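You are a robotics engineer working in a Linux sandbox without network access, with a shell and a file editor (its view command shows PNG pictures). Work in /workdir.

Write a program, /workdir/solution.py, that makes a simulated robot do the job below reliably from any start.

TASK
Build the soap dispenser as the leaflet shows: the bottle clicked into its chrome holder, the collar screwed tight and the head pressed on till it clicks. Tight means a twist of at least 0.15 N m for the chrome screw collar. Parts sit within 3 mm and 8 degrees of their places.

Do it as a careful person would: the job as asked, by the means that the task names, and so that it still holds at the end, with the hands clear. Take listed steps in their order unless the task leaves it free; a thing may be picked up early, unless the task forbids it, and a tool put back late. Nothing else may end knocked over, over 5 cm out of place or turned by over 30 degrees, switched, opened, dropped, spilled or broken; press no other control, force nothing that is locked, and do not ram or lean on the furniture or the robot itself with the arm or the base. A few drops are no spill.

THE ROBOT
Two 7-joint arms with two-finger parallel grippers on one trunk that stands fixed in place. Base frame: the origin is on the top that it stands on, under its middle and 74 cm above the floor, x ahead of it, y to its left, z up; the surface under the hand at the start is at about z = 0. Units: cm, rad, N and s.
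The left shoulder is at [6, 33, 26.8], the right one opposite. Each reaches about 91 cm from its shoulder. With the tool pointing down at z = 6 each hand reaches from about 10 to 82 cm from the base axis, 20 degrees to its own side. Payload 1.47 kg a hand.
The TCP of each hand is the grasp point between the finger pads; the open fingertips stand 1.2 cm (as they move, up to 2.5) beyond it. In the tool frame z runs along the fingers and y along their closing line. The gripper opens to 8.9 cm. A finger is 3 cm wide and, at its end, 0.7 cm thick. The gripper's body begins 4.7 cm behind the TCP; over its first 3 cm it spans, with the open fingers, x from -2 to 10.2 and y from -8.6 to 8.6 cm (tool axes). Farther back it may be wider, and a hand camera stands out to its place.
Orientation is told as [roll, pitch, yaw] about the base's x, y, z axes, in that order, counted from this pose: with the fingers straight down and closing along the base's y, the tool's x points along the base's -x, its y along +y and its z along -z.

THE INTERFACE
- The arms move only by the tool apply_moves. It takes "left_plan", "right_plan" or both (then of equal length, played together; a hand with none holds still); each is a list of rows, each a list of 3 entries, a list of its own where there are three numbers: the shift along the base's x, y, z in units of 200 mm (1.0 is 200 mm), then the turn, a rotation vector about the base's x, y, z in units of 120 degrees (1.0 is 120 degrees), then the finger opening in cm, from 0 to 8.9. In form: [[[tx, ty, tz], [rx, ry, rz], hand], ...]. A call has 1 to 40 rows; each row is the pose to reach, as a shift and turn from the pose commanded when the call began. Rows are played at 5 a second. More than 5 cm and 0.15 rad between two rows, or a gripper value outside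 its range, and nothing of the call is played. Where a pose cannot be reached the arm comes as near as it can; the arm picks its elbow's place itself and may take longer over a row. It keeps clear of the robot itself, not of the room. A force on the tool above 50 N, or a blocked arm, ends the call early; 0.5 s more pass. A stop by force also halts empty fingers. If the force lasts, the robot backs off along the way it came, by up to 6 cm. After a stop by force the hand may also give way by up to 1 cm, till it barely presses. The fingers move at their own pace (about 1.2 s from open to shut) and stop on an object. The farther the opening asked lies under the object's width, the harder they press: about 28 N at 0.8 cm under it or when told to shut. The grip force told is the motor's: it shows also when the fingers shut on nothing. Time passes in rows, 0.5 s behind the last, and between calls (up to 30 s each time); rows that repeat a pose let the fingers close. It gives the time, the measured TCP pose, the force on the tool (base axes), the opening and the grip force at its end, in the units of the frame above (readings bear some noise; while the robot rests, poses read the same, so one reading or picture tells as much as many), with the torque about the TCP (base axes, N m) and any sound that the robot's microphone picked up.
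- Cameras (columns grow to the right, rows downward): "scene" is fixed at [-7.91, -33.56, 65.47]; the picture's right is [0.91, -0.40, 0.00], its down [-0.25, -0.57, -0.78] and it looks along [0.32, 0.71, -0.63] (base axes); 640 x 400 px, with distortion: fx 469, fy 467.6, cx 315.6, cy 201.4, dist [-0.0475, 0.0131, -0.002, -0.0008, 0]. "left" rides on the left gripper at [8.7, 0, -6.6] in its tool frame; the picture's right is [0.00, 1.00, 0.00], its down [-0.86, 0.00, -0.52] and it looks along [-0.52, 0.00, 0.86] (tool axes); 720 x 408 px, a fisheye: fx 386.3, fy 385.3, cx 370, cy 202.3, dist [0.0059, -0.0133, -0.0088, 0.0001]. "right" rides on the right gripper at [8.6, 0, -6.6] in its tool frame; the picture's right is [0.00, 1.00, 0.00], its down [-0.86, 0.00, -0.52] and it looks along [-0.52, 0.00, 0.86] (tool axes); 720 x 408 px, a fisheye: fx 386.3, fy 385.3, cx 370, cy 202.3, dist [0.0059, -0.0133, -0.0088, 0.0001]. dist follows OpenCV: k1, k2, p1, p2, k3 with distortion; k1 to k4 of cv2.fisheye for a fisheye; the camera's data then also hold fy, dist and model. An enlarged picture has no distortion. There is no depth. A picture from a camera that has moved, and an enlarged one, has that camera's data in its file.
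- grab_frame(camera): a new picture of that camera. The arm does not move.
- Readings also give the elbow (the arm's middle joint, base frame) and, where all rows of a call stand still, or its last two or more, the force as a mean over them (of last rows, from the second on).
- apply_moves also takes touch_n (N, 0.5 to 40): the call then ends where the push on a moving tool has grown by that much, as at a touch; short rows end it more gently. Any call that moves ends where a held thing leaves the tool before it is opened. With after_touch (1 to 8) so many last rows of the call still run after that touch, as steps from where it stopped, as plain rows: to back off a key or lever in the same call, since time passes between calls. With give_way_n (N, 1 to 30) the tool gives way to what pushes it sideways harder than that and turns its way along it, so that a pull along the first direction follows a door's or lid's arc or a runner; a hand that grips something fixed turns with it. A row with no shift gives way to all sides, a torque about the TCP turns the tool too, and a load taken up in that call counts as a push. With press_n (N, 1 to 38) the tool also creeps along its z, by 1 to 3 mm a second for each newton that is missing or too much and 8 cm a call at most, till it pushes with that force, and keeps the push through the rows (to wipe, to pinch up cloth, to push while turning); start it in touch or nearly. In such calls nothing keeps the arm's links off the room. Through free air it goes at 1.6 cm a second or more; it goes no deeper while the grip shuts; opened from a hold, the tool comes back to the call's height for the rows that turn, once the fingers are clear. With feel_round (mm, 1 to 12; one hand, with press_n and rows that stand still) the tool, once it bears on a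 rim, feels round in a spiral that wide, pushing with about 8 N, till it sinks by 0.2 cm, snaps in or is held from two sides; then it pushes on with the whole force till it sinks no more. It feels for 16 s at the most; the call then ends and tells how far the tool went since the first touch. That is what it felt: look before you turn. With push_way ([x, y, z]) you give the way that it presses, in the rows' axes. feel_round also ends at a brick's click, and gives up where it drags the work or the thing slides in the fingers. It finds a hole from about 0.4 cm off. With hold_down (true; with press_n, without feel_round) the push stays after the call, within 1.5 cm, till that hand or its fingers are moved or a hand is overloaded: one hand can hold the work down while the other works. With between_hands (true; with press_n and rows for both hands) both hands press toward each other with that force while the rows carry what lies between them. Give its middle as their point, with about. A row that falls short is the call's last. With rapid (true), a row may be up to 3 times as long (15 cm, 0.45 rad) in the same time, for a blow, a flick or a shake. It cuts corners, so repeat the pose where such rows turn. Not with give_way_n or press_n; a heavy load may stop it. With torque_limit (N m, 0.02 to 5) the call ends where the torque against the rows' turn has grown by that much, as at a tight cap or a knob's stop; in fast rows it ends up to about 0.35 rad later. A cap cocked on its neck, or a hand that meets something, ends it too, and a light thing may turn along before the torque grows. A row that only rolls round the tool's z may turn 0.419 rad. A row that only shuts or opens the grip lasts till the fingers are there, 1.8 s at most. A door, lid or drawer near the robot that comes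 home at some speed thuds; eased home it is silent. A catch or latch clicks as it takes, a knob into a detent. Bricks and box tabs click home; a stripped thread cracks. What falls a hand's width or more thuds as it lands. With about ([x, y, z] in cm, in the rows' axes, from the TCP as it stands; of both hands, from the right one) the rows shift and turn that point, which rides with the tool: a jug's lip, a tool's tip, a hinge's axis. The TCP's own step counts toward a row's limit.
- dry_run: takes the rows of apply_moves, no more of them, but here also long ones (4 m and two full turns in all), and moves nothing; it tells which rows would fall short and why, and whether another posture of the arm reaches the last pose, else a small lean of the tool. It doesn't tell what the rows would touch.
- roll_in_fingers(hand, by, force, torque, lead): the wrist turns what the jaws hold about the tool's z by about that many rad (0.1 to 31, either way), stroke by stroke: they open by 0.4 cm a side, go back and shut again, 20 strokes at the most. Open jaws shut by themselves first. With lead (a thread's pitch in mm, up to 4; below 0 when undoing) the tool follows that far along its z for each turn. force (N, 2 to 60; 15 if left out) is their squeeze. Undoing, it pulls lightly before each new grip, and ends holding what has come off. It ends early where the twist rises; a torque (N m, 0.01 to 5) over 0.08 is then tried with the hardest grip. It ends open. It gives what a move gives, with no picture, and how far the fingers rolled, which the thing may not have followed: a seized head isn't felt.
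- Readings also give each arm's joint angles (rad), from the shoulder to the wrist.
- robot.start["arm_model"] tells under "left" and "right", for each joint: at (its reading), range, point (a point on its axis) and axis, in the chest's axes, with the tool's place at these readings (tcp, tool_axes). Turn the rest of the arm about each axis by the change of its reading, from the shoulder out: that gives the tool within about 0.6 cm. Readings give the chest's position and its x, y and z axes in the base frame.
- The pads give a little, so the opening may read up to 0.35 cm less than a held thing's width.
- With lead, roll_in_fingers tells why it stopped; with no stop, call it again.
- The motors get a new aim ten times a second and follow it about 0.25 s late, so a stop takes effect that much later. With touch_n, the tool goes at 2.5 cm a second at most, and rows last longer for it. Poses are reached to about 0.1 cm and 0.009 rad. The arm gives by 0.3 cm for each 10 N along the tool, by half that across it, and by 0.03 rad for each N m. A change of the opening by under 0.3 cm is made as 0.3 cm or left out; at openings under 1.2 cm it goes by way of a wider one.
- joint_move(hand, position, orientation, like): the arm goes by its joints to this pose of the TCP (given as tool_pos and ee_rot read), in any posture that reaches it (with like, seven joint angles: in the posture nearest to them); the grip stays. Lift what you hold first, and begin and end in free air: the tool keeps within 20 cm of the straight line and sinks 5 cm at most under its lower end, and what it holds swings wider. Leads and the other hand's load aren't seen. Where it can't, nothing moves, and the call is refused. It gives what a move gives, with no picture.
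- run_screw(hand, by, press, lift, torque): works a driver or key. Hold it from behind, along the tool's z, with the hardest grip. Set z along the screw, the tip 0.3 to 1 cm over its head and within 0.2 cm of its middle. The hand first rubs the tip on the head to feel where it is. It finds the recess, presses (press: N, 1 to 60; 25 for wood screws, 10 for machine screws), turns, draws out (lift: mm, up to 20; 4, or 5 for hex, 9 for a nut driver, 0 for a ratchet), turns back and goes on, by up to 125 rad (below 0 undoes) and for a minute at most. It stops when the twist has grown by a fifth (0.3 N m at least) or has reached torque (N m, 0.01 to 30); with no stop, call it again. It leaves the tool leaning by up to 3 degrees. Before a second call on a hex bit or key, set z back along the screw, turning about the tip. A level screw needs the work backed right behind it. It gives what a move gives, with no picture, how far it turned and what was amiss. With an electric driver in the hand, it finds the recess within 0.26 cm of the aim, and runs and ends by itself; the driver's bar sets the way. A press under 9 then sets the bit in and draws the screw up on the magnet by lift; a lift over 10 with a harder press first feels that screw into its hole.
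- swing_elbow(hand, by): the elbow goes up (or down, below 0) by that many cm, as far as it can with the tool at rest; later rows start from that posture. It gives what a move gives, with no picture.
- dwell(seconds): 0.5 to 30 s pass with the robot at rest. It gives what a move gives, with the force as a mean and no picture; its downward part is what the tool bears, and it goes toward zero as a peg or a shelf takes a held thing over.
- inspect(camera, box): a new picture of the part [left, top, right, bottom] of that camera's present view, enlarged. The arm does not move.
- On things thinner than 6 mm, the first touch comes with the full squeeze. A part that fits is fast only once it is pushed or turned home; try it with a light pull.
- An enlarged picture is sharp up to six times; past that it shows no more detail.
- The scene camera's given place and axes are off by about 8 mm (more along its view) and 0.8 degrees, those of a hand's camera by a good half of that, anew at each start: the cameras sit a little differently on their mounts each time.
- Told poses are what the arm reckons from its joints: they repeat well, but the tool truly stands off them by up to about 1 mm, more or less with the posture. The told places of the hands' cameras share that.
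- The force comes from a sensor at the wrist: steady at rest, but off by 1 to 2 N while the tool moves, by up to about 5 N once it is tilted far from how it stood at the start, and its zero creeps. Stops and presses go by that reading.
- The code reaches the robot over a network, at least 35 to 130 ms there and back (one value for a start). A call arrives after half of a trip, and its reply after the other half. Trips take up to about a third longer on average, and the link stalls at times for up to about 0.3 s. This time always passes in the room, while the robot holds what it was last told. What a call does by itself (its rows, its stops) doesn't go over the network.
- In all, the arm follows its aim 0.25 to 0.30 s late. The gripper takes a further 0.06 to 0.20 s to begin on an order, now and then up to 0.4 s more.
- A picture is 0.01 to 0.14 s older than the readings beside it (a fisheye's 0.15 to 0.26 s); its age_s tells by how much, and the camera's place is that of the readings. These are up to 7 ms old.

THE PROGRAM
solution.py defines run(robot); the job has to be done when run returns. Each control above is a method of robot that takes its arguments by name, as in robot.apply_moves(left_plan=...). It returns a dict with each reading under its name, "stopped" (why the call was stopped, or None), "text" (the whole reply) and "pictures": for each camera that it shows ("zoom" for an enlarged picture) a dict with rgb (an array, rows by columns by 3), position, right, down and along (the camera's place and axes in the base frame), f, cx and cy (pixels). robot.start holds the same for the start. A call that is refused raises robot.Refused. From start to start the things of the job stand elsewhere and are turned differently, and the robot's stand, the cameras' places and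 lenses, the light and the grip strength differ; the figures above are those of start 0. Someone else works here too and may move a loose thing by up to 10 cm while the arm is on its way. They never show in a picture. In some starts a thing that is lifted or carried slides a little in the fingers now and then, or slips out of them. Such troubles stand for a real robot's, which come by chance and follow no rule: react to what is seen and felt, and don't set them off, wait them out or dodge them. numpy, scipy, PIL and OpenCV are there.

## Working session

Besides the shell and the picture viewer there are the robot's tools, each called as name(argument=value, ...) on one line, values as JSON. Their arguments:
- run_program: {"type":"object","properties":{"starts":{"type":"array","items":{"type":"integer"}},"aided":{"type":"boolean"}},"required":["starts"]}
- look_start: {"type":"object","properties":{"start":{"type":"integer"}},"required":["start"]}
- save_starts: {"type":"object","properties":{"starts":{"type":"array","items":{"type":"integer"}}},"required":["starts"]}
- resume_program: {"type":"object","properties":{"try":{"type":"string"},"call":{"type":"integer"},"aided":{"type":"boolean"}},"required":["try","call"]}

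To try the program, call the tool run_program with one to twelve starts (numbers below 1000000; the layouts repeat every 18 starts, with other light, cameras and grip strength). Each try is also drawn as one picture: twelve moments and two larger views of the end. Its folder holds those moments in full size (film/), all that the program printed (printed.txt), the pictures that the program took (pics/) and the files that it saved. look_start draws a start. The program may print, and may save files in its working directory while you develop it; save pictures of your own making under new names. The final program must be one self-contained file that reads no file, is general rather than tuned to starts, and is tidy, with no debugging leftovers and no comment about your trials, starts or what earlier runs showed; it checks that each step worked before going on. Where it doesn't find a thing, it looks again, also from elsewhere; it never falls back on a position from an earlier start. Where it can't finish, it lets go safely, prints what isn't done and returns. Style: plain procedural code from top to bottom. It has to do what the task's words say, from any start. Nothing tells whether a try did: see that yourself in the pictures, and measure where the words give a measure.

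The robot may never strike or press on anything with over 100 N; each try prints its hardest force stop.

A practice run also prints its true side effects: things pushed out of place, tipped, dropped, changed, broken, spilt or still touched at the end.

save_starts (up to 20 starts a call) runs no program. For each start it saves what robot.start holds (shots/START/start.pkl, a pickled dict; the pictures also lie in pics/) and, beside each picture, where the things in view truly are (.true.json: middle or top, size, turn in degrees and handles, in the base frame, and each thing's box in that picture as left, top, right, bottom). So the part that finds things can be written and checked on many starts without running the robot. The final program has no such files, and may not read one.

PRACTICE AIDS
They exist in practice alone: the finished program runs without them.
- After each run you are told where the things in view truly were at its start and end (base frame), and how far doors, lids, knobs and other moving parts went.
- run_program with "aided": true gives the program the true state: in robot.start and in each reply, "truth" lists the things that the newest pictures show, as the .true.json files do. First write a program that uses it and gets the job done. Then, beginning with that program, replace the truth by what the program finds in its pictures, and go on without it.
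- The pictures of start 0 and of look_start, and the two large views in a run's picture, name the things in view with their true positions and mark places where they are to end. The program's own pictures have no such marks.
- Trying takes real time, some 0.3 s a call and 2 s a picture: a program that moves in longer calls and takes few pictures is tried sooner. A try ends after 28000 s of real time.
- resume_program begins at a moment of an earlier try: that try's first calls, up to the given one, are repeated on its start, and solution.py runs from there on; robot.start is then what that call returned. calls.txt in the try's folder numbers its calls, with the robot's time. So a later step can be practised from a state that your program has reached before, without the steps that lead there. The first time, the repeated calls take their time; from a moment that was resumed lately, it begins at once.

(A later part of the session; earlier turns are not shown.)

```bash
cd /workdir && sed -n 1781,2215p solution.py
```

```text
            return False
        sent, gone = sent + step, tool(hand)[:3, 3] - start
    play(hand, gone - sent, STILL, 5)
    return True


def top_of(name):
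    return put(places[name], SHAPES[name]["height"] * UP[None])[0]


def aim(hand, name):
    """The point on the table under the top of a built-in thing, as this hand sees it from where it is."""
    start, lean_by = tool(hand), 0.025 * (name == "piston")
    spread = [0.2, 0.2, 0.05 * (name == "holder"), lean_by, lean_by, 0.01 * (name == "holder")]
    score, pose = seek(name, places[name], close_pictures(hand, name), spread)
    if score > 0.12:
        places[name] = shifted(pose, (places[name] - pose)[2, 3] * UP)
    glide(hand, start)
    return top_of(name) * LEVEL


def lower(goal, meets):
    """Lowers the held part to its goal, feeling round wherever it is stopped; tells whether it got there.

    Meets: the height of the part at which it may first touch.
    The head sinks only a little on the rod before it is pressed, so its rim is set on the rod first, to compare.
    """
    hand, name = held["hand"], held["name"]
    pose, (_, force, leeway) = goal @ inverse(held["pose"]), ENTRIES[name]
    enough = pose[2, 3] + leeway
    offsets = [0.1 * np.sqrt(k) * turn((2.4 * k + state["t"]) * UP) @ X for k in range(8 if force < 10 else 3)]
    if name == "head":
        offsets.insert(0, 0.65 * unit(pose[:3, 1] * LEVEL))
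    for gap in (1.5, 0.5):
        move(hand, shifted(pose, offsets[0] + (meets + gap - goal[2, 3]) * UP), 0.4, touch_n=4)
    for k, offset in enumerate(offsets):
        if k:
            move(hand, shifted(tool(hand), 0.6 * UP))
            move(hand, shifted(pose, offset + (height_of(hand) - 0.2 - pose[2, 3]) * UP), touch_n=4)
        move(hand, shifted(pose, offset), 0.1, touch_n=2.5)
        if height_of(hand) > enough:
            press(hand, force, height_of(hand) - enough)
        feel_load()
        if name == "head" and k == 0:
            enough = height_of(hand) - 0.09
        elif height_of(hand) < enough + 0.01:
            return True
    return False


def leave_in(hand, name):
    """Sees that the part will stay when it is let go, and lets it go."""
    if name == "piston":
        press(hand, 13, 0.3)
    if name == "head":
        squeeze = state[hand + "_gripper_force"]
        press(hand, 30, 1.3, lambda: clicks() > 1 or state[hand + "_gripper_force"] < 0.85 * squeeze)
    if name == "chamber":
        path = shifted(tool(hand), np.outer(np.arange(0.1, 2, 0.1), -UP))
        lowest = height_of(hand) - 0.1 * np.cumprod(hand_gaps(path, held["width"], obstacles(hand)) > 0.2).sum()
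        for _ in range(4):    # each push that its cone stops centres it further
            if height_of(hand) > lowest:
                press(hand, 5, height_of(hand) - lowest)
    let_go()
    if name == "chamber":
        grip(hand, 4.6)
        grip(hand, 7.5)
    back_off()


def put_in(name):
    """Brings the held part into the dispenser and lets it go there. The collar is threaded over the rod first."""
    hand = held["hand"]
    for _ in range(2 if name == "bottle" else 4):
        goal = carry(entry_poses(name), ENTRIES[name][2])
        if goal is None:
            break
        spot = aim(hand, ENTRIES[name][0])
        goal = frame(spot + HEIGHTS[name][1] * UP, nearest_to(goal, entry_poses(name))[:3, :3])
        stages = [(goal, HEIGHTS[name][0])]
        if name == "collar":
            stages = [(frame(aim(hand, "piston") + 14.2 * UP, goal[:3, :3]), 15.3), (goal, 12.6)]
        measure_load()
        if length((tool(hand) @ held["pose"] - goal)[:3, 2]) < 0.3:
            above = shifted(goal @ inverse(held["pose"]), hover(name) * UP)
            state["way back"] = hand, above
            if all(lower(*stage) for stage in stages):
                return leave_in(hand, name)
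        back_off()
    raise RuntimeError(f"the {name} does not go in as it is held")


# ---------------------------------------------------------------- making each part fast

TIGHT = 0.28    # N m: the twist that the collar is given


def stand_over(height, opening, turns=range(0, 360, 15)):
    """Brings a hand, fingers down, to 4 cm over that height of the dispenser; gives the hand."""
    poses = in_dispenser(height + 6.5) @ yawed(np.array(turns) * DEGREE) @ frame(axes=FINGERS_DOWN)

    def go(hand):
        park(other_than(hand))
        go_to_any(hand, poses, descent=height - 7)
        grip(hand, opening)
        state["way back"] = hand, tool(hand)

    return with_either_hand(poses[0, :3, 3], go)


def see_on_dispenser(hand, name):
    """Finds the part about where it was let go, or at a second look farther off, and notes its place."""
    pose, best = places[name], 0.0
    for spread, needed in (([0.15, 0.15, 0.3, 0.03, 0.03, 0.05], 0.65), ([0.3, 0.3, 2.0, 0.15, 0.15, 0.15], 0.45)):
        pictures = close_pictures(hand, name)
        starts = [(places[name], spread)] + (perches(name) if name == "chamber" else [])
        poses = np.array([pose] + [seek(name, start, pictures, within)[1] for start, within in starts])
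        scores = likeness(name, poses, pictures, 0.08)
        pose, best = poses[scores.argmax()], max(best, scores.max())
        if best > needed * max(USUAL_SCORE[name], 0.4):
            places[name] = pose @ yawed(nozzle_turn(pose, pictures) if name == "head" else 0)
            return
    lose(name, "is not on the dispenser")


def come_down(hand, spot, height):
    """Sets the tool straight over a spot and lowers it till the fingertips are at that height."""
    pose = tool(hand)
    pose[:3, :3] = turn(np.cross(pose[:3, 2], -UP)) @ pose[:3, :3]
    pose[:2, 3] = spot[:2]
    glide(hand, pose)
    state["way back"] = hand, pose
    for gap in (1.0, 0.4, 0):
        move(hand, shifted(pose, (height + gap + fingertip(openings[hand]) - pose[2, 3]) * UP), 0.5, touch_n=4)
    if tips_at(hand) > height + 1.2:
        raise RuntimeError(f"the {hand} hand cannot come down on the dispenser")


def press_on(hand, spot, height, force, done=bool):
    """Presses the fingertips on what stands at about that height; gives the height that it has afterwards.

    The robot may take yielding fingers for a lost grip and end the push, which is then repeated in longer strides.
    """
    come_down(hand, spot, height + 0.4)
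    under = shifted(tool(hand), -1.2 * UP)
    for share, stride in ((1, 0.2), (0.8, 0.45)):
        move(hand, under, 0.1, touch_n=3)
        if press(hand, share * force, 1.6, done, stride) or done():
            break
    top = tips_at(hand)
    back_off()
    return top


def clicks():
    """How many of the snap fits hold, by what has been heard."""
    return state["sounds"].count("snap") - state["sounds"].count("pop")


def click_bottle():
    """Presses on the bottle's neck till the holder's catch clicks."""
    hand = stand_over(12, 2.6)
    see_on_dispenser(hand, "bottle")
    top = press_on(hand, places["holder"][:3, 3], 12.2, 40, clicks)
    return clicks() > 0 and abs(top - 11.9) < 0.3


def click_bottle_again():
    """Presses a bottle that has left its catch home again, with a finger on either side of the rod."""
    if press_on(stand_over(20, 2.6), places["holder"][:3, 3], 13.0, 40, clicks) > 13.1 or not clicks():
        raise RuntimeError("the bottle does not go back into its catch")


def seat_seal():
    """Presses the seal into the neck till its rim is felt at the right height."""
    hand = stand_over(12.7, 2.0)
    see_on_dispenser(hand, "seal")
    return abs(press_on(hand, places["seal"][:3, 3], 12.8, 40, lambda: tips_at(hand) < 12.25) - 12.22) < 0.17


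def set_upright(top):
    """Brings a leaning chamber, its top now there, over the seal, and closes the fingers loosely on its flange."""
    x, y, _ = put(inverse(in_dispenser(0)), top[None])[0]
    hand, aside = stand_over(17, 8.9, np.arctan2(y, x) / DEGREE + np.array([90, 270])), (top - top_of("seal")) * LEVEL
    come_down(hand, top_of("seal") + 0.6 * aside, np.clip(top[2] - 2, 13, 14.2))
    move(hand, shifted(tool(hand), -0.6 * aside), 0.2, touch_n=4)
    state["way back"] = hand, shifted(tool(hand), 7 * UP)
    for opening in (3.6, 4.6, 8.9):
        grip(hand, opening)
    back_off()


def seat_chamber():
    """A chamber that has not dropped into the bottle is set upright or pushed down."""
    spot = places["holder"][:3, 3]
    for _ in range(4):
        if "chamber" in bore_shows():
            places["chamber"] = in_dispenser(HEIGHTS["chamber"][2])
            return abs(press_on(stand_over(12.7, 2.0), spot, 12.6, 10) - 12.5) < 0.25
        hand = stand_over(17, 2.0)
        see_on_dispenser(hand, "chamber")
        top = top_of("chamber")
        if length((top - spot)[:2]) > 0.6:
            set_upright(top)
        else:
            press_on(hand, top, max(top[2], 12.6), 10)
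    return False


def bore_shows():
    """Which of chamber, ball and spring are at home, seen from straight above: the ball glints, the coil shines."""
    spot = in_dispenser(12.5)[:3, 3]
    picture = look(view(spot, 19, (0,)), spot, 2)
    score, pose = seek("chamber", in_dispenser(HEIGHTS["chamber"][2]), [picture], [0.15, 0.15, 0, 0, 0, 0])
    ball = frame([*middle_of("chamber", pose)[:2], HEIGHTS["ball"][2]])
    ball = fit("ball", ball, [picture], [0.1, 0.1, 0.1, 0, 0, 0], 0.1)
    rings = loft([(radius, 2.9) for radius in np.arange(0, 0.95, 0.02)], 48, to_camera(picture) @ ball)
    shade = np.log(cv2.remap(picture["rgb"], np.float32(pixels(picture, rings)), None, cv2.INTER_LINEAR).mean(2) + 30)
    glint = min(1, shade[:20].max() - np.median(shade[:20]))
    coil = np.median((shade[27:-4] - np.maximum(shade[23:-8], shade[31:])).max(0))
    signs = score > 0.33, likeness("ball", ball[None], [picture], 0.05)[0] + 0.3 * glint > 0.62, coil > 0.2
    return ("chamber", "ball", "spring")[:np.cumprod(signs).sum()]


def seat_ball():
    if not any("ball" in bore_shows() for _ in range(2)):
        lose("ball", "is not in the chamber")
    return True


def seat_spring():
    """A spring that has caught in the chamber's mouth is tapped down."""
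    if "spring" in bore_shows():
        return True
    hand = stand_over(15, 0.0)
    see_on_dispenser(hand, "spring")
    press_on(hand, top_of("spring"), top_of("spring")[2], 5)
    return "spring" in bore_shows()


def seat_piston():
    """The rod's height is felt, and a piston that sticks in the chamber's mouth is pushed down."""
    hand = stand_over(17.4, 0.0)
    top = press_on(hand, top_of("chamber"), 17.6, 20, lambda: tips_at(hand) < 17.5)
    if top < 17.0:
        lose("piston", "is not in the chamber")
    return top < 17.6


def roll(hand, angle, **options):
    """Turns the tool about the vertical, more slowly where it is to feel its way."""
    return play(hand, STILL, angle * UP, 1 + int(abs(angle) / (0.2 if options else 0.35)), **options)


def roll_to(hand, pose, beyond):
    roll(hand, turn_vector((pose @ inverse(tool(hand)))[:3, :3])[2] + beyond)


def free_roll(hand, step):
    """How far the tool, fingers down, can roll in up to six such steps."""
    return step * max(k for k in range(7) if k == 0 or is_clear(hand, tool(hand) @ yawed(-step * np.arange(k + 1))))


def centred(middle, pose, push):
    """The pose, shifted toward the axis of a thing that pushes so on the fingers that grip it."""
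    return shifted(middle, 0.4 * ((pose - middle)[:3, 3] + 0.04 * push) * LEVEL)


def turn_on(hand, angle, zero):
    """One stroke on the gripped collar, in small steps once it resists; gives the twist at its end."""
    if not roll(hand, angle, press_n=4, give_way_n=1, torque_limit=0.1):
        return 0.0
    for _ in range(14):
        roll(hand, -0.02)
        if state[hand + "_moment"][2] - zero > TIGHT:
            break
    return state[hand + "_moment"][2] - zero


def screw_collar():
    """Turns the collar on, stroke by stroke, till it takes well over the twist that counts as tight.

    A grip off the middle levers the bottle out of its catch; the hand then grips again, better centred.
    """
    hand = stand_over(17.4, 5.6)
    see_on_dispenser(hand, "collar")
    come_down(hand, (middle_of("collar", places["collar"]) + places["holder"][:3, 3]) / 2, 11.5)
    middle, twist, regrips = tool(hand), 0.0, 0
    back, on = free_roll(hand, 0.25), free_roll(hand, -0.25)
    for _ in range(6 + int(25 / max(back - on, 0.5))):
        roll_to(hand, middle, back)
        move(hand, middle @ yawed(-back))
        free, zero = np.array(state[hand + "_force"]), state[hand + "_moment"][2]
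        grip(hand, 3.7)
        gripped = abs(state[hand + "_opening"] - 4.5) < 0.25
        middle = centred(middle, tool(hand), state[hand + "_force"] - free)
        if clicks() or regrips == 6:
            twist = turn_on(hand, on - back, zero)
        else:
            regrips += 1
        pose, push = tool(hand), np.array(state[hand + "_force"])
        grip(hand, 5.6)
        middle = centred(middle, pose, push - state[hand + "_force"])
        if twist > TIGHT or not gripped:
            break
    roll_to(hand, middle, 0)
    back_off()
    places["collar"] = in_dispenser(HEIGHTS["collar"][2])
    see_on_dispenser(hand, "collar")
    return twist > TIGHT and places["collar"][2, 3] < HEIGHTS["collar"][2] + 0.3


def point_nozzle():
    """Turns the head till its nozzle is seen to point toward the robot; tells whether it does."""
    for tolerance in (3, 3.5, 4, 5, 6):
        hand = stand_over(20, 4.2, (60, 90, 120, 240, 270, 300))
        see_on_dispenser(hand, "head")
        off = turn_vector((places["head"] @ inverse(in_dispenser(0)))[:3, :3])[2]
        if abs(off) < tolerance * DEGREE:
            return True
        come_down(hand, top_of("head"), 18.6)
        grip(hand, 2.5)
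        roll(hand, -off, torque_limit=0.1)
        grip(hand, 4.2)
        back_off()
    return False


def click_head():
    """Presses the head firmly onto the rod, and checks its click, its height and its nozzle."""
    hand = stand_over(20, 1.3)
    see_on_dispenser(hand, "head")
    top, spot = top_of("head"), top_of("collar")
    if tilt(places["head"]) > 0.35 or length((top - spot)[:2]) > 1.1:
        return False
    height = press_on(hand, spot, top[2] + 0.3, 40, lambda: clicks() > 1 and state[hand + "_force"][2] > 30)
    places["head"] = shifted(places["head"], (height - top[2]) * UP)
    return abs(height - 19.1) < 0.25 and point_nozzle() and clicks() > 1


# part -> the step that makes it fast and tells whether it is home
FINISH = {"bottle": click_bottle, "seal": seat_seal, "chamber": seat_chamber, "ball": seat_ball,
          "spring": seat_spring, "piston": seat_piston, "collar": screw_collar, "head": click_head}


def build_in(name):
    """Puts the part in and makes it fast.

    One that will not go home is taken out and put in afresh. One that is lost is also sought in its own place.
    """
    if built and not clicks() and not on_dispenser(name):
        click_bottle_again()
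    askew, state["askew"] = state["askew"], False
    if name in taken and name not in places and state["mishaps"] % 3 == 2:
        places[name] = in_dispenser(HEIGHTS[name][2])
    find_missing(name)
    if askew or not on_dispenser(name):
        if not built:
            clear_holder()
        fetch(name)
        put_in(name)
    if not (FINISH[name]() or FINISH[name]()):
        state["askew"] = True
        raise RuntimeError(f"the {name} is not home")
    places[name] = in_dispenser(HEIGHTS[name][2])
    built.append(name)
    shunned.clear()
    state["mishaps"] = 0


# ---------------------------------------------------------------- the job

def begin(robot):
    state.update(robot.start, robot=robot, lenses=robot.start["pictures"], sounds=[], bags=np.zeros((0, 4)),
                 room=np.array([[-50, -60], [75, 70]]), mishaps=0, askew=False)
    state["way back"] = None
    state["parked"] = {hand: postures(hand, parking(hand)[None])[0][0] for hand in SIDE}
    places["stand"] = EYE
    for hand in SIDE:
        mounts[hand], openings[hand] = CAMERA_MOUNT, 8.9
        trail.append((hand, joints(hand)))


def raise_hands():
    for hand in SIDE:
        move(hand, shifted(tool(hand), max(0, 42 - height_of(hand)) * UP), touch_n=15)
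    for hand in sorted(SIDE, key=lambda hand: -SIDE[hand] * tool(hand)[1, 3]):
        park(hand)


def tidy_up():
    """After a mishap: draws the hand back and puts down what it still holds."""
    feel_load()
    back_off()
    if held:
        set_down()


def next_step():
    tidy_up()
    if "holder" not in places:
        raise_hands()
    build_in(PARTS[len(built)])


def let_go_here():
    """Lowers a part that is still held till it touches, and lets it go."""
    if held:
        hand = held["hand"]
        state["way back"] = hand, tool(hand)
        move(hand, shifted(tool(hand), -height_of(hand) * UP), touch_n=3)
        let_go()
        back_off()


def attempt(step):
    """Does a step and tells whether it went well; if not, says what went wrong."""
    try:
        step()
        return True
    except Exception as trouble:
        print("Mishap:", trouble)
        return False


def run(robot):
    """Builds the parts in, one after another. A step that goes wrong is taken up again, ten times at the most."""
    begin(robot)
    while len(built) < len(PARTS) and state["mishaps"] < 10:
        if not attempt(next_step):
            shunned.append(trail[-1])
            state["mishaps"] += 1
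    for step in (tidy_up, let_go_here, park_both):
        attempt(step)
    print("Not done: " + ", ".join(PARTS[len(built):]) if len(built) < len(PARTS) else "The dispenser is built.")
```

run_program(starts=[152,153,154,155,156,157,158,159,160,161], aided=false)

```text
start 152: the program ran to its end; ended at 936 s after 735 calls; force stops 0; side effects: none; picture: runs/056_start152/film.png
truly, at the start (base frame, cm): blue neck seal middle [44.1, 52.1, 0.5], turned 139.0 degrees; white pump chamber middle [19.7, 5.4, 1.0], turned -92.0 degrees; steel valve ball middle [38.6, 19.7, 2.5], turned -95.0 degrees; steel pump spring middle [13.4, 21.5, 1.3], turned 176.0 degrees; green pump piston middle [42.9, 16.6, 4.2], turned -95.0 degrees; frosted square bottle middle [33.7, 35.0, 2.9], turned 59.0 degrees; chrome screw collar middle [46.7, 33.1, 1.7], turned -178.0 degrees; chrome pump head middle [46.7, -10.3, 1.4], turned -4.0 degrees; pump parts board middle [40.4, 12.6, 4.4], turned -95.0 degrees; leaflet middle [63.6, 22.7, 13.3], turned -96.0 degrees; wash bag middle [48.5, 74.1, 6.3], turned -6.0 degrees; wash bag middle [48.4, -31.8, 6.3], turned 6.0 degrees
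truly, at the end (base frame, cm): blue neck seal middle [29.9, 21.1, 11.7], turned 79.0 degrees; white pump chamber middle [29.9, 21.1, 7.0], turned -146.0 degrees; steel valve ball middle [29.9, 21.1, 8.7], turned -98.0 degrees; steel pump spring middle [30.0, 21.1, 9.8], turned -176.0 degrees; green pump piston middle [29.9, 21.1, 14.0], turned -82.0 degrees; frosted square bottle middle [29.9, 21.1, 6.2], turned -91.0 degrees; chrome screw collar middle [29.9, 21.1, 12.0], turned 146.0 degrees; chrome pump head middle [28.2, 21.1, 17.7], turned -91.0 degrees
The dispenser is built.

start 153: the program ran to its end; ended at 979 s after 856 calls; force stops 0; side effects: none; picture: runs/056_start153/film.png
truly, at the start (base frame, cm): blue neck seal middle [14.2, 56.7, 0.5], turned -112.0 degrees; white pump chamber middle [17.1, 31.0, 1.0], turned 153.0 degrees; steel valve ball middle [20.3, 10.5, 2.5], turned -123.0 degrees; steel pump spring middle [19.5, 3.5, 2.1], turned -19.0 degrees; green pump piston middle [22.6, 5.6, 4.2], turned -123.0 degrees; frosted square bottle middle [30.2, 36.0, 2.9], turned -97.0 degrees; chrome screw collar middle [43.3, 52.3, 1.7], turned -100.0 degrees; chrome pump head middle [12.4, 20.2, 1.4], turned 45.0 degrees; leaflet middle [54.1, 15.4, 13.3], turned -86.0 degrees; wash bag middle [43.5, 79.1, 6.3], turned -6.0 degrees; wash bag middle [43.4, -26.8, 6.3], turned 6.0 degrees; pump parts board middle [18.5, 3.3, 4.4], turned -123.0 degrees
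truly, at the end (base frame, cm): blue neck seal middle [25.0, 26.0, 11.8], turned 165.0 degrees; white pump chamber middle [25.0, 26.0, 7.0], turned -49.0 degrees; steel valve ball middle [25.0, 26.0, 8.7], turned -126.0 degrees; steel pump spring middle [25.0, 26.0, 9.8], turned -24.0 degrees; green pump piston middle [25.0, 26.0, 14.0], turned -113.0 degrees; frosted square bottle middle [25.0, 26.0, 6.2], turned -93.0 degrees; chrome screw collar middle [25.0, 26.0, 12.0], turned -152.0 degrees; chrome pump head middle [23.3, 26.0, 17.7], turned -88.0 degrees
The dispenser is built.

start 154: the program ran to its end; ended at 896 s after 710 calls; force stops 0; side effects: none; picture: runs/056_start154/film.png
truly, at the start (base frame, cm): blue neck seal middle [27.5, -8.0, 0.5], turned -19.0 degrees; white pump chamber middle [17.5, -37.8, 1.0], turned 165.0 degrees; steel valve ball middle [28.6, -31.3, 2.5], turned -95.0 degrees; steel pump spring middle [16.4, -18.7, 1.3], turned -139.0 degrees; green pump piston middle [32.9, -34.5, 4.2], turned -95.0 degrees; frosted square bottle middle [38.2, 12.0, 2.9], turned 57.0 degrees; chrome screw collar middle [24.4, 12.5, 1.7], turned -99.0 degrees; chrome pump head middle [42.1, -49.1, 1.4], turned 94.0 degrees; pump parts board middle [30.3, -38.5, 4.4], turned -95.0 degrees; wash bag middle [48.4, -71.8, 6.3], turned 6.0 degrees; leaflet middle [62.4, -32.0, 13.3], turned -99.0 degrees; wash bag middle [48.5, 34.1, 6.3], turned -6.0 degrees
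truly, at the end (base frame, cm): blue neck seal middle [30.0, -19.0, 11.8], turned -38.0 degrees; white pump chamber middle [30.0, -19.0, 7.0], turned -171.0 degrees; steel valve ball middle [30.0, -19.0, 8.7], turned -159.0 degrees; steel pump spring middle [30.0, -19.0, 9.8], turned -57.0 degrees; green pump piston middle [30.0, -19.0, 14.0], turned -84.0 degrees; frosted square bottle middle [30.0, -19.0, 6.2], turned 86.0 degrees; chrome screw collar middle [30.0, -19.0, 12.0], turned -141.0 degrees; chrome pump head middle [28.3, -19.0, 17.7], turned -89.0 degrees; pump parts board middle [30.3, -38.5, 4.4], turned -95.0 degrees
The dispenser is built.

start 155: the program ran to its end; ended at 936 s after 747 calls; force stops 0; side effects: none; picture: runs/056_start155/film.png
truly, at the start (base frame, cm): blue neck seal middle [21.4, 2.4, 0.5], turned -105.0 degrees; white pump chamber middle [30.4, -20.2, 0.9], turned -156.0 degrees; steel valve ball middle [20.2, -23.3, 2.5], turned -92.0 degrees; steel pump spring middle [5.1, -17.7, 1.3], turned -22.0 degrees; green pump piston middle [24.7, -26.3, 4.2], turned -92.0 degrees; frosted square bottle middle [10.7, -6.4, 2.9], turned -119.0 degrees; chrome screw collar middle [27.7, 10.5, 1.7], turned 28.0 degrees; chrome pump head middle [18.8, -15.6, 1.4], turned 85.0 degrees; leaflet middle [53.4, -3.3, 13.3], turned -93.0 degrees; wash bag middle [38.4, -61.8, 6.3], turned 6.0 degrees; pump parts board middle [22.4, -30.4, 4.4], turned -92.0 degrees
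truly, at the end (base frame, cm): blue neck seal middle [20.0, -9.0, 11.8], turned -105.0 degrees; white pump chamber middle [20.0, -9.0, 7.0], turned 30.0 degrees; steel valve ball middle [20.0, -9.0, 8.7], turned -94.0 degrees; green pump piston middle [20.0, -9.0, 14.0], turned -77.0 degrees; frosted square bottle middle [20.0, -9.0, 6.2], turned 91.0 degrees; chrome screw collar middle [20.0, -9.0, 12.0], turned 21.0 degrees; chrome pump head middle [18.3, -8.9, 17.6], turned -92.0 degrees; wash bag middle [38.5, 44.1, 6.3], turned -6.0 degrees; wash bag middle [38.4, -61.8, 6.3], turned 6.0 degrees
The dispenser is built.

start 156: the program ran to its end; ended at 988 s after 775 calls; force stops 0; side effects: none; picture: runs/056_start156/film.png
truly, at the start (base frame, cm): blue neck seal middle [9.8, 18.1, 0.5], turned -52.0 degrees; white pump chamber middle [31.2, -23.3, 1.0], turned -23.0 degrees; steel valve ball middle [16.3, -25.0, 2.5], turned -92.0 degrees; steel pump spring middle [19.8, -8.7, 1.8], turned 120.0 degrees; green pump piston middle [20.8, -27.9, 4.2], turned -92.0 degrees; frosted square bottle middle [14.8, 6.4, 2.9], turned 70.0 degrees; chrome screw collar middle [28.1, 12.9, 1.7], turned 114.0 degrees; chrome pump head middle [10.6, -8.5, 1.4], turned 130.0 degrees; wash bag middle [38.4, -61.8, 6.3], turned 6.0 degrees; leaflet middle [54.0, -19.0, 13.3], turned -84.0 degrees; wash bag middle [38.5, 44.1, 6.3], turned -6.0 degrees; pump parts board middle [18.4, -32.1, 4.4], turned -92.0 degrees
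truly, at the end (base frame, cm): blue neck seal middle [19.9, -8.9, 11.8], turned -127.0 degrees; white pump chamber middle [19.9, -8.9, 7.0], turned -63.0 degrees; steel valve ball middle [19.9, -8.9, 8.7], turned 151.0 degrees; steel pump spring middle [19.9, -9.0, 9.8], turned 104.0 degrees; green pump piston middle [19.9, -8.9, 14.0], turned -137.0 degrees; frosted square bottle middle [19.9, -8.9, 6.2], turned 0.0 degrees; chrome screw collar middle [19.9, -8.9, 12.0], turned 109.0 degrees; chrome pump head middle [18.2, -8.9, 17.7], turned -90.0 degrees; wash bag middle [38.5, 44.1, 6.3], turned -6.0 degrees; wash bag middle [38.4, -61.8, 6.3], turned 6.0 degrees
The dispenser is built.

start 157: the program ran to its end; ended at 862 s after 659 calls; force stops 0; side effects: none; picture: runs/056_start157/film.png
truly, at the start (base frame, cm): blue neck seal middle [44.9, -19.1, 0.5], turned 166.0 degrees; white pump chamber middle [40.9, -53.8, 1.0], turned 88.0 degrees; steel valve ball middle [29.6, -32.0, 2.5], turned -90.0 degrees; steel pump spring middle [15.5, -16.1, 1.3], turned 60.0 degrees; green pump piston middle [34.2, -34.8, 4.2], turned -90.0 degrees; frosted square bottle middle [43.9, -32.4, 2.9], turned -80.0 degrees; chrome screw collar middle [37.5, 12.3, 1.7], turned 46.0 degrees; chrome pump head middle [20.0, -35.8, 1.4], turned -1.0 degrees; leaflet middle [63.2, -11.5, 13.3], turned -86.0 degrees; pump parts board middle [32.0, -39.0, 4.4], turned -90.0 degrees; wash bag middle [48.4, -71.8, 6.3], turned 6.0 degrees
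truly, at the end (base frame, cm): blue neck seal middle [30.0, -19.1, 11.8], turned 179.0 degrees; white pump chamber middle [30.1, -19.1, 7.0], turned -30.0 degrees; steel valve ball middle [30.1, -19.1, 8.7], turned -103.0 degrees; steel pump spring middle [30.0, -19.1, 9.8], turned 72.0 degrees; green pump piston middle [30.0, -19.1, 14.0], turned -48.0 degrees; frosted square bottle middle [30.0, -19.1, 6.2], turned 89.0 degrees; chrome screw collar middle [30.0, -19.1, 12.0], turned -1.0 degrees; chrome pump head middle [28.3, -19.1, 17.7], turned -91.0 degrees; pump parts board middle [32.0, -39.0, 4.4], turned -90.0 degrees
The dispenser is built.

start 158: the program ran to its end; ended at 1149 s after 885 calls; force stops 0; side effects: none; picture: runs/056_start158/film.png
truly, at the start (base frame, cm): blue neck seal middle [23.5, 15.3, 0.5], turned -152.0 degrees; white pump chamber middle [25.1, -21.5, 1.8], turned 24.0 degrees; steel valve ball middle [18.8, -13.2, 2.5], turned -57.0 degrees; steel pump spring middle [36.1, 12.9, 1.3], turned 99.0 degrees; green pump piston middle [24.1, -13.1, 4.2], turned -57.0 degrees; frosted square bottle middle [21.0, 24.0, 2.9], turned -23.0 degrees; chrome screw collar middle [31.0, 36.3, 1.7], turned -125.0 degrees; chrome pump head middle [40.0, 19.3, 1.4], turned 9.0 degrees; leaflet middle [58.0, 5.2, 13.3], turned -86.0 degrees; wash bag middle [43.5, 59.1, 6.3], turned -6.0 degrees; pump parts board middle [24.6, -17.8, 4.4], turned -57.0 degrees
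truly, at the end (base frame, cm): blue neck seal middle [25.0, 6.0, 11.8], turned -156.0 degrees; white pump chamber middle [25.1, 6.0, 7.0], turned -62.0 degrees; steel valve ball middle [25.1, 6.0, 8.7], turned -46.0 degrees; steel pump spring middle [25.0, 6.0, 9.8], turned 101.0 degrees; green pump piston middle [25.0, 6.0, 14.0], turned -33.0 degrees; frosted square bottle middle [25.0, 6.0, 6.2], turned -4.0 degrees; chrome screw collar middle [25.0, 6.0, 12.0], turned 158.0 degrees; chrome pump head middle [23.4, 6.0, 17.7], turned -91.0 degrees; wash bag middle [43.4, -46.8, 6.3], turned 6.0 degrees; wash bag middle [43.5, 59.1, 6.3], turned -6.0 degrees
The dispenser is built.

start 159: the program ran to its end; ended at 917 s after 701 calls; force stops 0; side effects: none; picture: runs/056_start159/film.png
truly, at the start (base frame, cm): blue neck seal middle [30.5, -6.0, 0.5], turned -176.0 degrees; white pump chamber middle [49.7, -42.4, 1.0], turned -34.0 degrees; steel valve ball middle [27.6, -33.7, 2.5], turned -84.0 degrees; steel pump spring middle [15.8, -31.1, 1.3], turned -63.0 degrees; green pump piston middle [32.5, -35.9, 4.2], turned -84.0 degrees; frosted square bottle middle [14.6, -10.1, 2.9], turned -178.0 degrees; chrome screw collar middle [48.5, -11.3, 1.7], turned -8.0 degrees; chrome pump head middle [44.8, -25.7, 1.4], turned -121.0 degrees; pump parts board middle [30.8, -40.4, 4.4], turned -84.0 degrees; leaflet middle [64.0, -8.2, 13.3], turned -86.0 degrees; wash bag middle [48.4, -71.8, 6.3], turned 6.0 degrees
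truly, at the end (base frame, cm): blue neck seal middle [30.0, -19.0, 11.8], turned 167.0 degrees; white pump chamber middle [30.0, -19.0, 7.0], turned -131.0 degrees; steel valve ball middle [30.0, -19.0, 8.7], turned -110.0 degrees; steel pump spring middle [30.0, -19.0, 9.8], turned -78.0 degrees; green pump piston middle [30.0, -19.0, 14.0], turned -86.0 degrees; frosted square bottle middle [30.0, -19.0, 6.2], turned 86.0 degrees; chrome screw collar middle [30.0, -19.0, 12.0], turned -29.0 degrees; chrome pump head middle [28.3, -19.0, 17.7], turned -89.0 degrees; pump parts board middle [30.8, -40.4, 4.4], turned -84.0 degrees
The dispenser is built.

start 160: the program ran to its end; ended at 1244 s after 843 calls; force stops 0; side effects: none; picture: runs/056_start160/film.png
truly, at the start (base frame, cm): blue neck seal middle [29.7, 0.9, 0.5], turned 93.0 degrees; white pump chamber middle [22.3, 11.0, 1.0], turned -61.0 degrees; steel valve ball middle [17.4, -4.9, 2.5], turned -111.0 degrees; steel pump spring middle [35.9, -28.9, 1.3], turned 95.0 degrees; green pump piston middle [20.7, -9.2, 4.2], turned -111.0 degrees; frosted square bottle middle [17.6, 13.6, 2.9], turned 113.0 degrees; chrome screw collar middle [28.7, 31.0, 1.7], turned -38.0 degrees; chrome pump head middle [30.1, 10.2, 1.4], turned 170.0 degrees; leaflet middle [58.5, 1.0, 13.3], turned -89.0 degrees; pump parts board middle [17.2, -12.3, 4.4], turned -111.0 degrees; wash bag middle [43.4, -46.8, 6.3], turned 6.0 degrees
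truly, at the end (base frame, cm): blue neck seal middle [25.0, 6.0, 11.8], turned 109.0 degrees; white pump chamber middle [24.9, 6.0, 7.0], turned -117.0 degrees; steel valve ball middle [24.9, 6.0, 8.7], turned -104.0 degrees; steel pump spring middle [24.9, 6.1, 9.8], turned 161.0 degrees; green pump piston middle [24.9, 6.1, 14.0], turned -97.0 degrees; frosted square bottle middle [24.9, 6.1, 6.2], turned -1.0 degrees; chrome screw collar middle [24.9, 6.1, 12.0], turned -58.0 degrees; chrome pump head middle [23.3, 6.1, 17.7], turned -91.0 degrees; wash bag middle [43.4, -46.8, 6.3], turned 6.0 degrees; wash bag middle [43.5, 59.1, 6.3], turned -6.0 degrees
The dispenser is built.

start 161: the program ran to its end; ended at 876 s after 705 calls; force stops 0; side effects: none; picture: runs/056_start161/film.png
truly, at the start (base frame, cm): blue neck seal middle [44.2, 13.5, 0.5], turned 166.0 degrees; white pump chamber middle [17.3, -7.3, 1.0], turned 5.0 degrees; steel valve ball middle [39.0, 2.4, 2.5], turned -90.0 degrees; steel pump spring middle [17.8, 8.2, 1.3], turned -69.0 degrees; green pump piston middle [43.6, -0.4, 4.2], turned -90.0 degrees; frosted square bottle middle [21.6, 21.9, 2.9], turned 53.0 degrees; chrome screw collar middle [20.4, 32.8, 1.7], turned 158.0 degrees; chrome pump head middle [38.3, 20.2, 1.4], turned -113.0 degrees; pump parts board middle [41.3, -4.6, 4.4], turned -90.0 degrees; wash bag middle [48.5, 64.1, 6.3], turned -6.0 degrees; leaflet middle [62.1, 13.2, 13.3], turned -85.0 degrees
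truly, at the end (base frame, cm): blue neck seal middle [30.0, 11.0, 11.8], turned 143.0 degrees; white pump chamber middle [30.0, 10.9, 7.0], turned -63.0 degrees; steel valve ball middle [30.0, 10.9, 8.7], turned -114.0 degrees; steel pump spring middle [30.0, 11.0, 9.8], turned -100.0 degrees; green pump piston middle [30.0, 11.0, 14.0], turned -95.0 degrees; frosted square bottle middle [30.0, 11.0, 6.2], turned -4.0 degrees; chrome screw collar middle [30.0, 11.0, 12.0], turned 157.0 degrees; chrome pump head middle [28.3, 11.0, 17.7], turned -90.0 degrees; wash bag middle [48.4, -41.8, 6.3], turned 6.0 degrees
The dispenser is built.
```

```bash
cd /workdir && ls runs/056_start155 runs/056_start155/film && ls runs/056_start155/pics | wc -l && head -c 1500 runs/056_start155/calls.txt && tail -n 12 runs/056_start155/calls.txt | cut -c1-300; for s in 152 153 154 155 156 157 158 159 160 161; do echo "$s: $(cat runs/056_start$s/printed.txt)"; done
```

```text
runs/056_start155:
calls.txt
film
film.png
pics
printed.txt
solution.py

runs/056_start155/film:
00_0s.png
01_27s.png
02_77s.png
03_147s.png
04_184s.png
05_230s.png
06_285s.png
07_358s.png
08_444s.png
09_618s.png
10_759s.png
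11_936s.png
194
1 4.0 s apply_moves
2 8.3 s apply_moves
3 12.0 s joint_move
4 15.7 s joint_move
5 15.8 s dry_run
6 18.8 s joint_move
7 18.8 s inspect
8 19.0 s dry_run
9 21.2 s joint_move
10 21.2 s inspect
11 21.4 s dry_run
12 22.8 s joint_move
13 22.9 s inspect
14 25.6 s apply_moves
15 25.6 s inspect
16 27.1 s apply_moves
17 27.1 s inspect
18 28.9 s apply_moves
19 28.9 s inspect
20 33.0 s joint_move
21 33.1 s dry_run
22 36.1 s joint_move
23 36.1 s inspect
24 36.3 s dry_run
25 37.9 s joint_move
26 37.9 s inspect
27 38.1 s dry_run
28 39.5 s joint_move
29 39.5 s inspect
30 41.5 s apply_moves
31 41.5 s inspect
32 43.2 s apply_moves
33 43.3 s inspect
34 44.8 s apply_moves
35 44.9 s inspect
36 76.8 s joint_move
37 78.5 s dry_run
38 78.6 s dry_run
39 78.7 s dry_run
40 78.9 s dry_run
41 79.0 s dry_run
42 79.1 s dry_run
43 79.3 s dry_run
44 79.4 s dry_run
45 79.5 s dry_run
46 109.5 s dry_run
47 109.7 s dry_run
48 109.8 s dry_run
49 109.9 s dry_run
50 110.0 s dry_run
51 110.1 s dry_run
52 110.2 s dry_run
53 110.2 s dry_run
54 110.8 s dry_run
55 110.9 s dry_run
56 111.2 s dry_run
57 111.3 s dry_run
58 111.3 s dry_run
59 111.4 s dry_run
60 111.9 s dry_run
61 112.0 s dry_run
62 112.0 s dry_run
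63 112.6 s dry_run
64 112.7 s dry_run
65 112.7 s dry_run
66 112.8 s dry_run
67 113.4 s dry_run
68 113.6 s dry_run
69 113.7 s dry_run
70 114.2 s dry_run
71 114.2 s dry_run
72 114.3 s dry_run
73 115.7 s dry_run
74 115.8 s dry_run
75 115.8 s dry_run
76 116.3 s dry_run
77 116.3 s dry_run
78 116.6 s dry_run
79 116.7 s d731 925.6 s apply_moves
732 925.7 s dry_run
733 927.4 s joint_move
734 928.6 s apply_moves
735 928.7 s inspect
736 928.9 s dry_run
737 930.1 s apply_moves
738 930.1 s inspect
739 932.2 s apply_moves
740 932.4 s dry_run
741 933.6 s apply_moves
742 936.1 s joint_move
152: The dispenser is built.
153: The dispenser is built.
154: The dispenser is built.
155: The dispenser is built.
156: The dispenser is built.
157: The dispenser is built.
158: The dispenser is built.
159: The dispenser is built.
160: The dispenser is built.
161: The dispenser is built.
```

View /workdir/runs/056_start155/film.png

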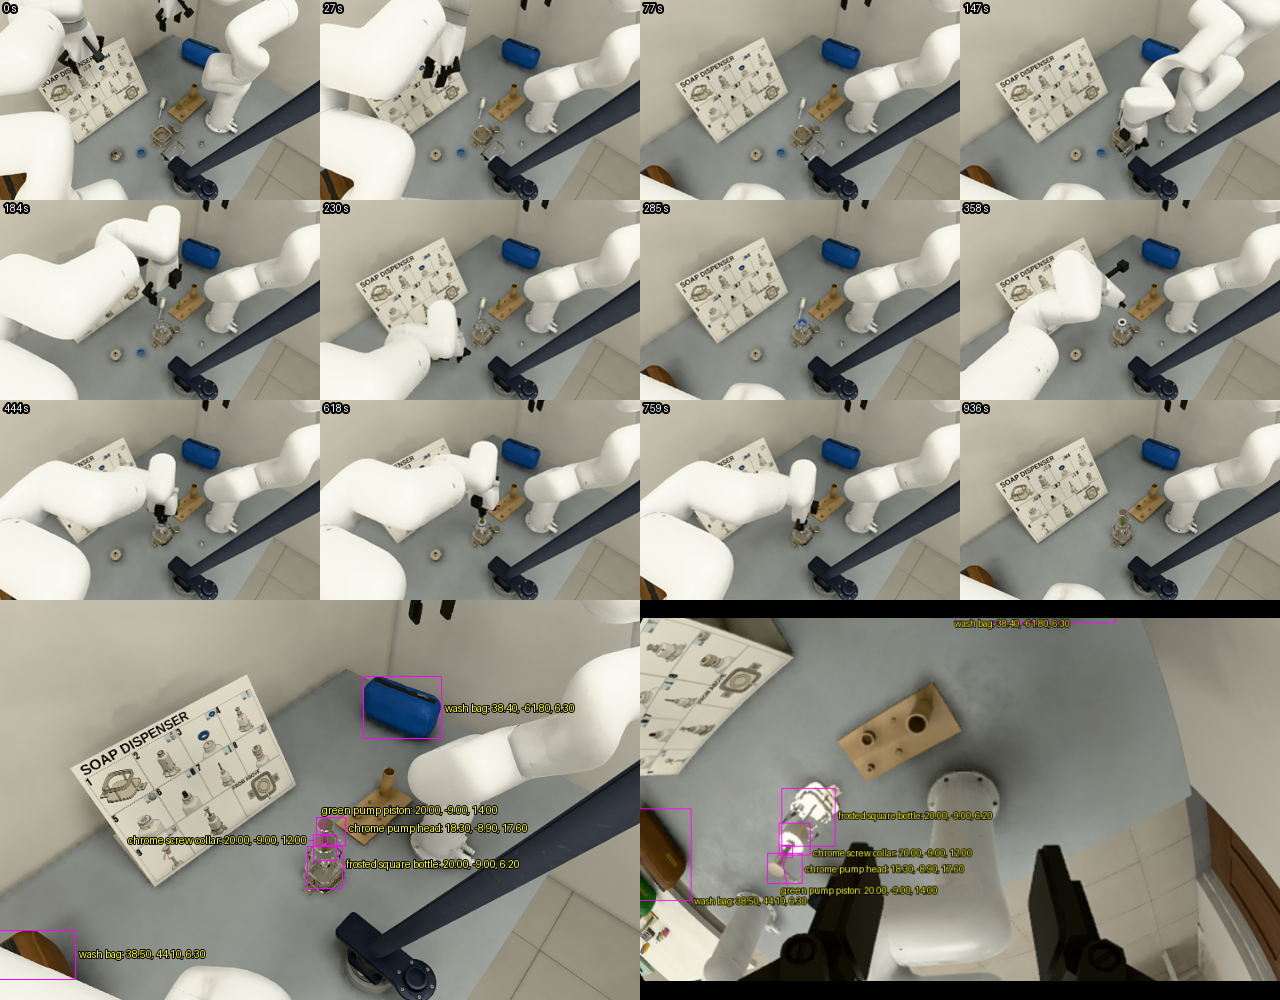

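```bash
cd /workdir && ls runs/056_start155/pics | grep png | tr '\n' ' ' | cut -c1-2500; grep inspect runs/056_start155/calls.txt | awk '{printf "%s:%s ", NR, $2}'
```

```text
000_left.png 000_right.png 000_scene.png 009_zoom.png 013_zoom.png 016_zoom.png 018_zoom.png 021_zoom.png 023_zoom.png 028_zoom.png 031_zoom.png 035_zoom.png 037_zoom.png 040_zoom.png 042_zoom.png 103_zoom.png 106_zoom.png 112_zoom.png 114_zoom.png 119_zoom.png 123_zoom.png 127_zoom.png 129_zoom.png 157_zoom.png 160_zoom.png 194_zoom.png 198_zoom.png 203_zoom.png 205_zoom.png 209_zoom.png 214_zoom.png 217_zoom.png 219_zoom.png 231_zoom.png 234_zoom.png 266_zoom.png 269_zoom.png 275_zoom.png 277_zoom.png 280_zoom.png 285_zoom.png 288_zoom.png 290_zoom.png 314_zoom.png 351_zoom.png 354_zoom.png 360_zoom.png 362_zoom.png 365_zoom.png 369_zoom.png 372_zoom.png 374_zoom.png 389_zoom.png 407_zoom.png 410_zoom.png 415_zoom.png 417_zoom.png 420_zoom.png 425_zoom.png 428_zoom.png 430_zoom.png 444_zoom.png 463_zoom.png 466_zoom.png 471_zoom.png 473_zoom.png 476_zoom.png 480_zoom.png 483_zoom.png 485_zoom.png 540_zoom.png 543_zoom.png 549_zoom.png 551_zoom.png 554_zoom.png 558_zoom.png 561_zoom.png 563_zoom.png 566_zoom.png 568_zoom.png 601_zoom.png 604_zoom.png 657_zoom.png 660_zoom.png 689_zoom.png 693_zoom.png 698_zoom.png 700_zoom.png 703_zoom.png 710_zoom.png 718_zoom.png 721_zoom.png 724_zoom.png 757_zoom.png 760_zoom.png 787_zoom.png 790_zoom.png 
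1:18.8 2:21.2 3:22.9 4:25.6 5:27.1 6:28.9 7:36.1 8:37.9 9:39.5 10:41.5 11:43.3 12:44.9 13:131.0 14:132.6 15:140.9 16:142.8 17:148.0 18:153.1 19:154.8 20:156.4 21:191.5 22:193.1 23:228.1 24:229.7 25:237.7 26:239.3 27:243.6 28:249.6 29:251.0 30:252.7 31:264.0 32:265.6 33:298.2 34:299.8 35:308.3 36:310.5 37:314.8 38:322.6 39:324.4 40:326.5 41:365.3 42:417.9 43:419.5 44:427.5 45:429.1 46:433.3 47:437.3 48:438.9 49:440.8 50:459.4 51:478.2 52:479.6 53:487.5 54:489.0 55:493.4 56:496.9 57:498.4 58:499.9 59:520.9 60:556.7 61:558.3 62:566.0 63:567.4 64:571.7 65:575.2 66:576.8 67:578.5 68:641.4 69:643.1 70:651.8 71:653.7 72:657.9 73:661.5 74:663.1 75:664.9 76:666.5 77:668.2 78:711.6 79:713.2 80:780.6 81:782.2 82:827.1 83:828.8 84:839.3 85:840.9 86:845.1 87:848.5 88:858.1 89:859.7 90:861.4 91:897.6 92:899.4 93:928.7 94:930.1 
```

```bash
cd /workdir && mkdir -p pics && python - <<'E'
from PIL import Image, ImageDraw
import glob
ims=[Image.open(f'runs/056_start155/pics/{n}_zoom.png').convert('RGB').resize((420,420)) for n in (314,389,444)]
o=Image.new('RGB',(1260,420))
for k,i in enumerate(ims): o.paste(i,(420*k,0))
o.save('pics/bore155.png')
o=Image.new('RGB',(1500,600))
for k,s in enumerate(range(152,162)):
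    f=sorted(glob.glob(f'runs/056_start{s}/pics/*_zoom.png'),key=lambda p:int(p.split('/')[-1].split('_')[0]))[-2]
    i=Image.open(f).convert('RGB').resize((300,300)); ImageDraw.Draw(i).text((4,4),str(s),fill=(255,255,0))
    o.paste(i,(300*(k%5),300*(k//5)))
o.save('pics/ends056.png')
E
cat dev/tail.py; cat /tmp/snd2.py
```

```text
# ---- development logging
import pickle, sys, time, traceback
np.set_printoptions(precision=2, suppress=True, linewidth=250)
_log = open("log.txt", "w")
_d = dict(n=0, shots=[], truth={}, t0=time.time())
def say(*a):
    print(f"[{_d['n']}]", *a, file=_log, flush=True)
def _who():
    return [f.name for f in traceback.extract_stack() if f.filename.endswith("solution.py") and not f.name.startswith(("_", "<"))]
def _centre(name, pose):
    p = SHAPES[name]["points"]
    return put(pose, ((p.max(0) + p.min(0)) / 2)[None])[0]
def _vs(name, pose):
    t = _d["truth"].get(name)
    s = f"{name} at {_centre(name, pose)} tilt {np.degrees(tilt(pose)):.1f}"
    return s + (f" | TRUE {t['centre']} tilt {t['tilt']} yaw {t['yaw']} (call {t['n']}) err {_centre(name, pose) - t['centre']}" if t else "")
class _Robot:
    def __init__(self, robot):
        self.r, self.start, self.Refused = robot, robot.start, robot.Refused
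    def __getattr__(self, control):
        def _f(**k):
            _d["n"] += 1
            try:
                r = getattr(self.r, control)(**k)
            except self.Refused as e:
                say("  REFUSED", control, str(e)[:200]); raise
            if control == "dry_run":
                if "every row is in reach" not in r["text"]: say("  . dry", r["text"][:260].replace("\n", " "))
                return r
            for t in r.get("truth") or ():
                nm = t["name"].split()[-1]; old = _d["truth"].get(nm)
                if old and nm in PARTS + ("board",) and nm not in taken and length(np.subtract(old["centre"], t["centre"])) > 0.25:
                    say("MOVED", nm, old["centre"], "->", t["centre"], "since call", old["n"])
                _d["truth"][nm] = dict(t, n=_d["n"])
            if control != "inspect":
                h = k.get("hand") or ("left" if "left_plan" in k else "right")
                opts = {a: b for a, b in k.items() if a in ("touch_n", "press_n", "torque_limit")}
                say("  .", "/".join(_who()[-4:-1]), h[0], r[h + "_tool_pos"], "F", r[h + "_force"], "Mz", r[h + "_moment"][2], "o", r[h + "_opening"],
                    r[h + "_gripper_force"], opts or "", (r["stopped"] or "")[:75].replace("the force on the tool changed by as much", "TOUCH"), "HEARD " + r["heard"] if r.get("heard") else "")
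            return r
        return _f
def _wrap(name, after):
    f = globals()[name]
    def _g(*a, **k):
        t = time.process_time()
        r = f(*a, **k)
        s = after(r, *a)
        if s: say(name, s, f"({time.process_time() - t:.0f}s)")
        return r
    globals()[name] = _g
def _shot(p, hand, *a):
    _d["shots"].append(dict(n=_d["n"], who=_who(), png=cv2.imencode(".jpg", p["rgb"], [cv2.IMWRITE_JPEG_QUALITY, 98, cv2.IMWRITE_JPEG_SAMPLING_FACTOR, cv2.IMWRITE_JPEG_SAMPLING_FACTOR_444])[1], f=p["f"], cx=float(p["centre"][0] + .5), cy=float(p["centre"][1] + .5), hand=hand,
                            tool=p["tool"], opening=p["opening"], places=dict(places), held=dict(held), mounts=dict(mounts), built=list(built), truth=dict(_d["truth"]),
                            taken=set(taken), openings=dict(openings), load=SHAPES.get("load"), refuted=list(refuted), state={k: (list(v) if k == "sounds" else v) for k, v in state.items() if k not in ("robot", "pictures", "lenses", "text")}))
_wrap("look", _shot)
_wrap("fit_mount", lambda r, h, p: f"{h} {r:.2f}")
_wrap("survey", lambda r: "".join("\n      " + _vs(n, places[n]) for n in places if n != "stand") + f"\n      bags {len(state['bags'])}")
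_wrap("plan_grasp", lambda p, n, g, f: f"{n} goalz {g[0, 2, 3]:.1f} " + (f"{p['hand']} pitch {np.degrees(np.arctan2(p['grasp'][0, 2], -p['grasp'][2, 2])):.0f} width {p['width']} merit {p['merit']:.2f} at {p['pose'][:3, 3]} way {p['way']}" if p else "NONE"))
_wrap("plan_pinch", lambda p, n: f"{n} " + (f"{p['hand']} width {p['width']} merit {p['merit']:.2f}" if p else "NONE"))
_wrap("find_near", lambda r, n, P: f"score {likeness(n, places[n][None], P, 0.08)[0]:.2f} " + _vs(n, places[n]))
_wrap("close_in", lambda r, n, p: f"{n} {r} last score {_d.get('last')}")
_wrap("likeness", lambda r, *a: _d.update(last=r[:2].round(2)))
_wrap("measure_load", lambda r: f"scores {_d.get('last')} in tool {middle_of(held['name'], held['pose'])} " + _vs(held["name"], tool(held["hand"]) @ held["pose"]))
_wrap("note_load", lambda r: f"in tool {middle_of(held['name'], held['pose'])} " + _vs(held["name"], tool(held["hand"]) @ held["pose"]))
_wrap("aim", lambda r, h, n: f"score {_d.get('last')} spot {r} " + _vs(n, places[n]))
_wrap("see_on_dispenser", lambda r, h, n: f"score {_d.get('last')} " + _vs(n, places[n]))
_wrap("nozzle_turn", lambda r, p, P: f"{np.degrees(r):.1f} yaw {np.degrees(np.arctan2(p[1, 0], p[0, 0]) + r):.1f}")
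_wrap("comb_table", lambda r, n: _vs(n, places[n]))
_wrap("bore_shows", lambda r: f"{r} {_d.get('last')}")
_wrap("find_swung_load", lambda r, P: f"{_d.get('last')}")
_wrap("lower", lambda r, *g: f"{held['name']} {r} bottom {(tool(held['hand']) @ held['pose'])[:3, 3]}")
_wrap("press_on", lambda r, *a: f"top {r:.2f} clicks {clicks()} pops {state['sounds'].count('pop')}")
_wrap("build_in", lambda r, n: f"===== {n} DONE t={state['t']} real={time.time() - _d['t0']:.0f} clicks {clicks()} pops {state['sounds'].count('pop')}")
_run, _print = run, print
def print(*a, **k):
    if "file" not in k: say("PRINT", *a)
    _print(*a, **k)
def run(robot):
    try:
        _run(_Robot(robot))
    except BaseException:
        say(traceback.format_exc()); raise
    finally:
        say("END cpu", round(time.process_time()), "real", round(time.time() - _d["t0"]))
        pickle.dump(_d["shots"], open("shots.pkl", "wb"))
import glob,re,sys,collections
R=collections.defaultdict(list)
for d in sorted(sum((glob.glob(f'/workdir/runs/{a}*') for a in sys.argv[1:]),[])):
    stage='bottle';prev=0;po=0
    order=["bottle", "seal", "chamber", "ball", "spring", "piston", "collar", "head","end"]
    for l in open(d+'/log.txt'):
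        m=re.search(r'===== (\w+) DONE',l)
        if m: stage=order[order.index(m.group(1))+1]
        m=re.search(r'\. (\w+)/press/play . \[(.*?)\] F \[(.*?)\].* o ([0-9.]+)',l)
        if m:
            f=float(m.group(3).split(',')[2]);z=float(m.group(2).split(',')[2])
            k=stage+(' again' if stage=='head' and z<17 else '')+' '+m.group(1)
            for w in ('HEARD snap','HEARD pop','left the tool'):
                if w in l: R[k+' '+w].append(round(max(prev,f)))
            prev=f
for k in sorted(R): print(k,len(R[k]),sorted(R[k]))
```

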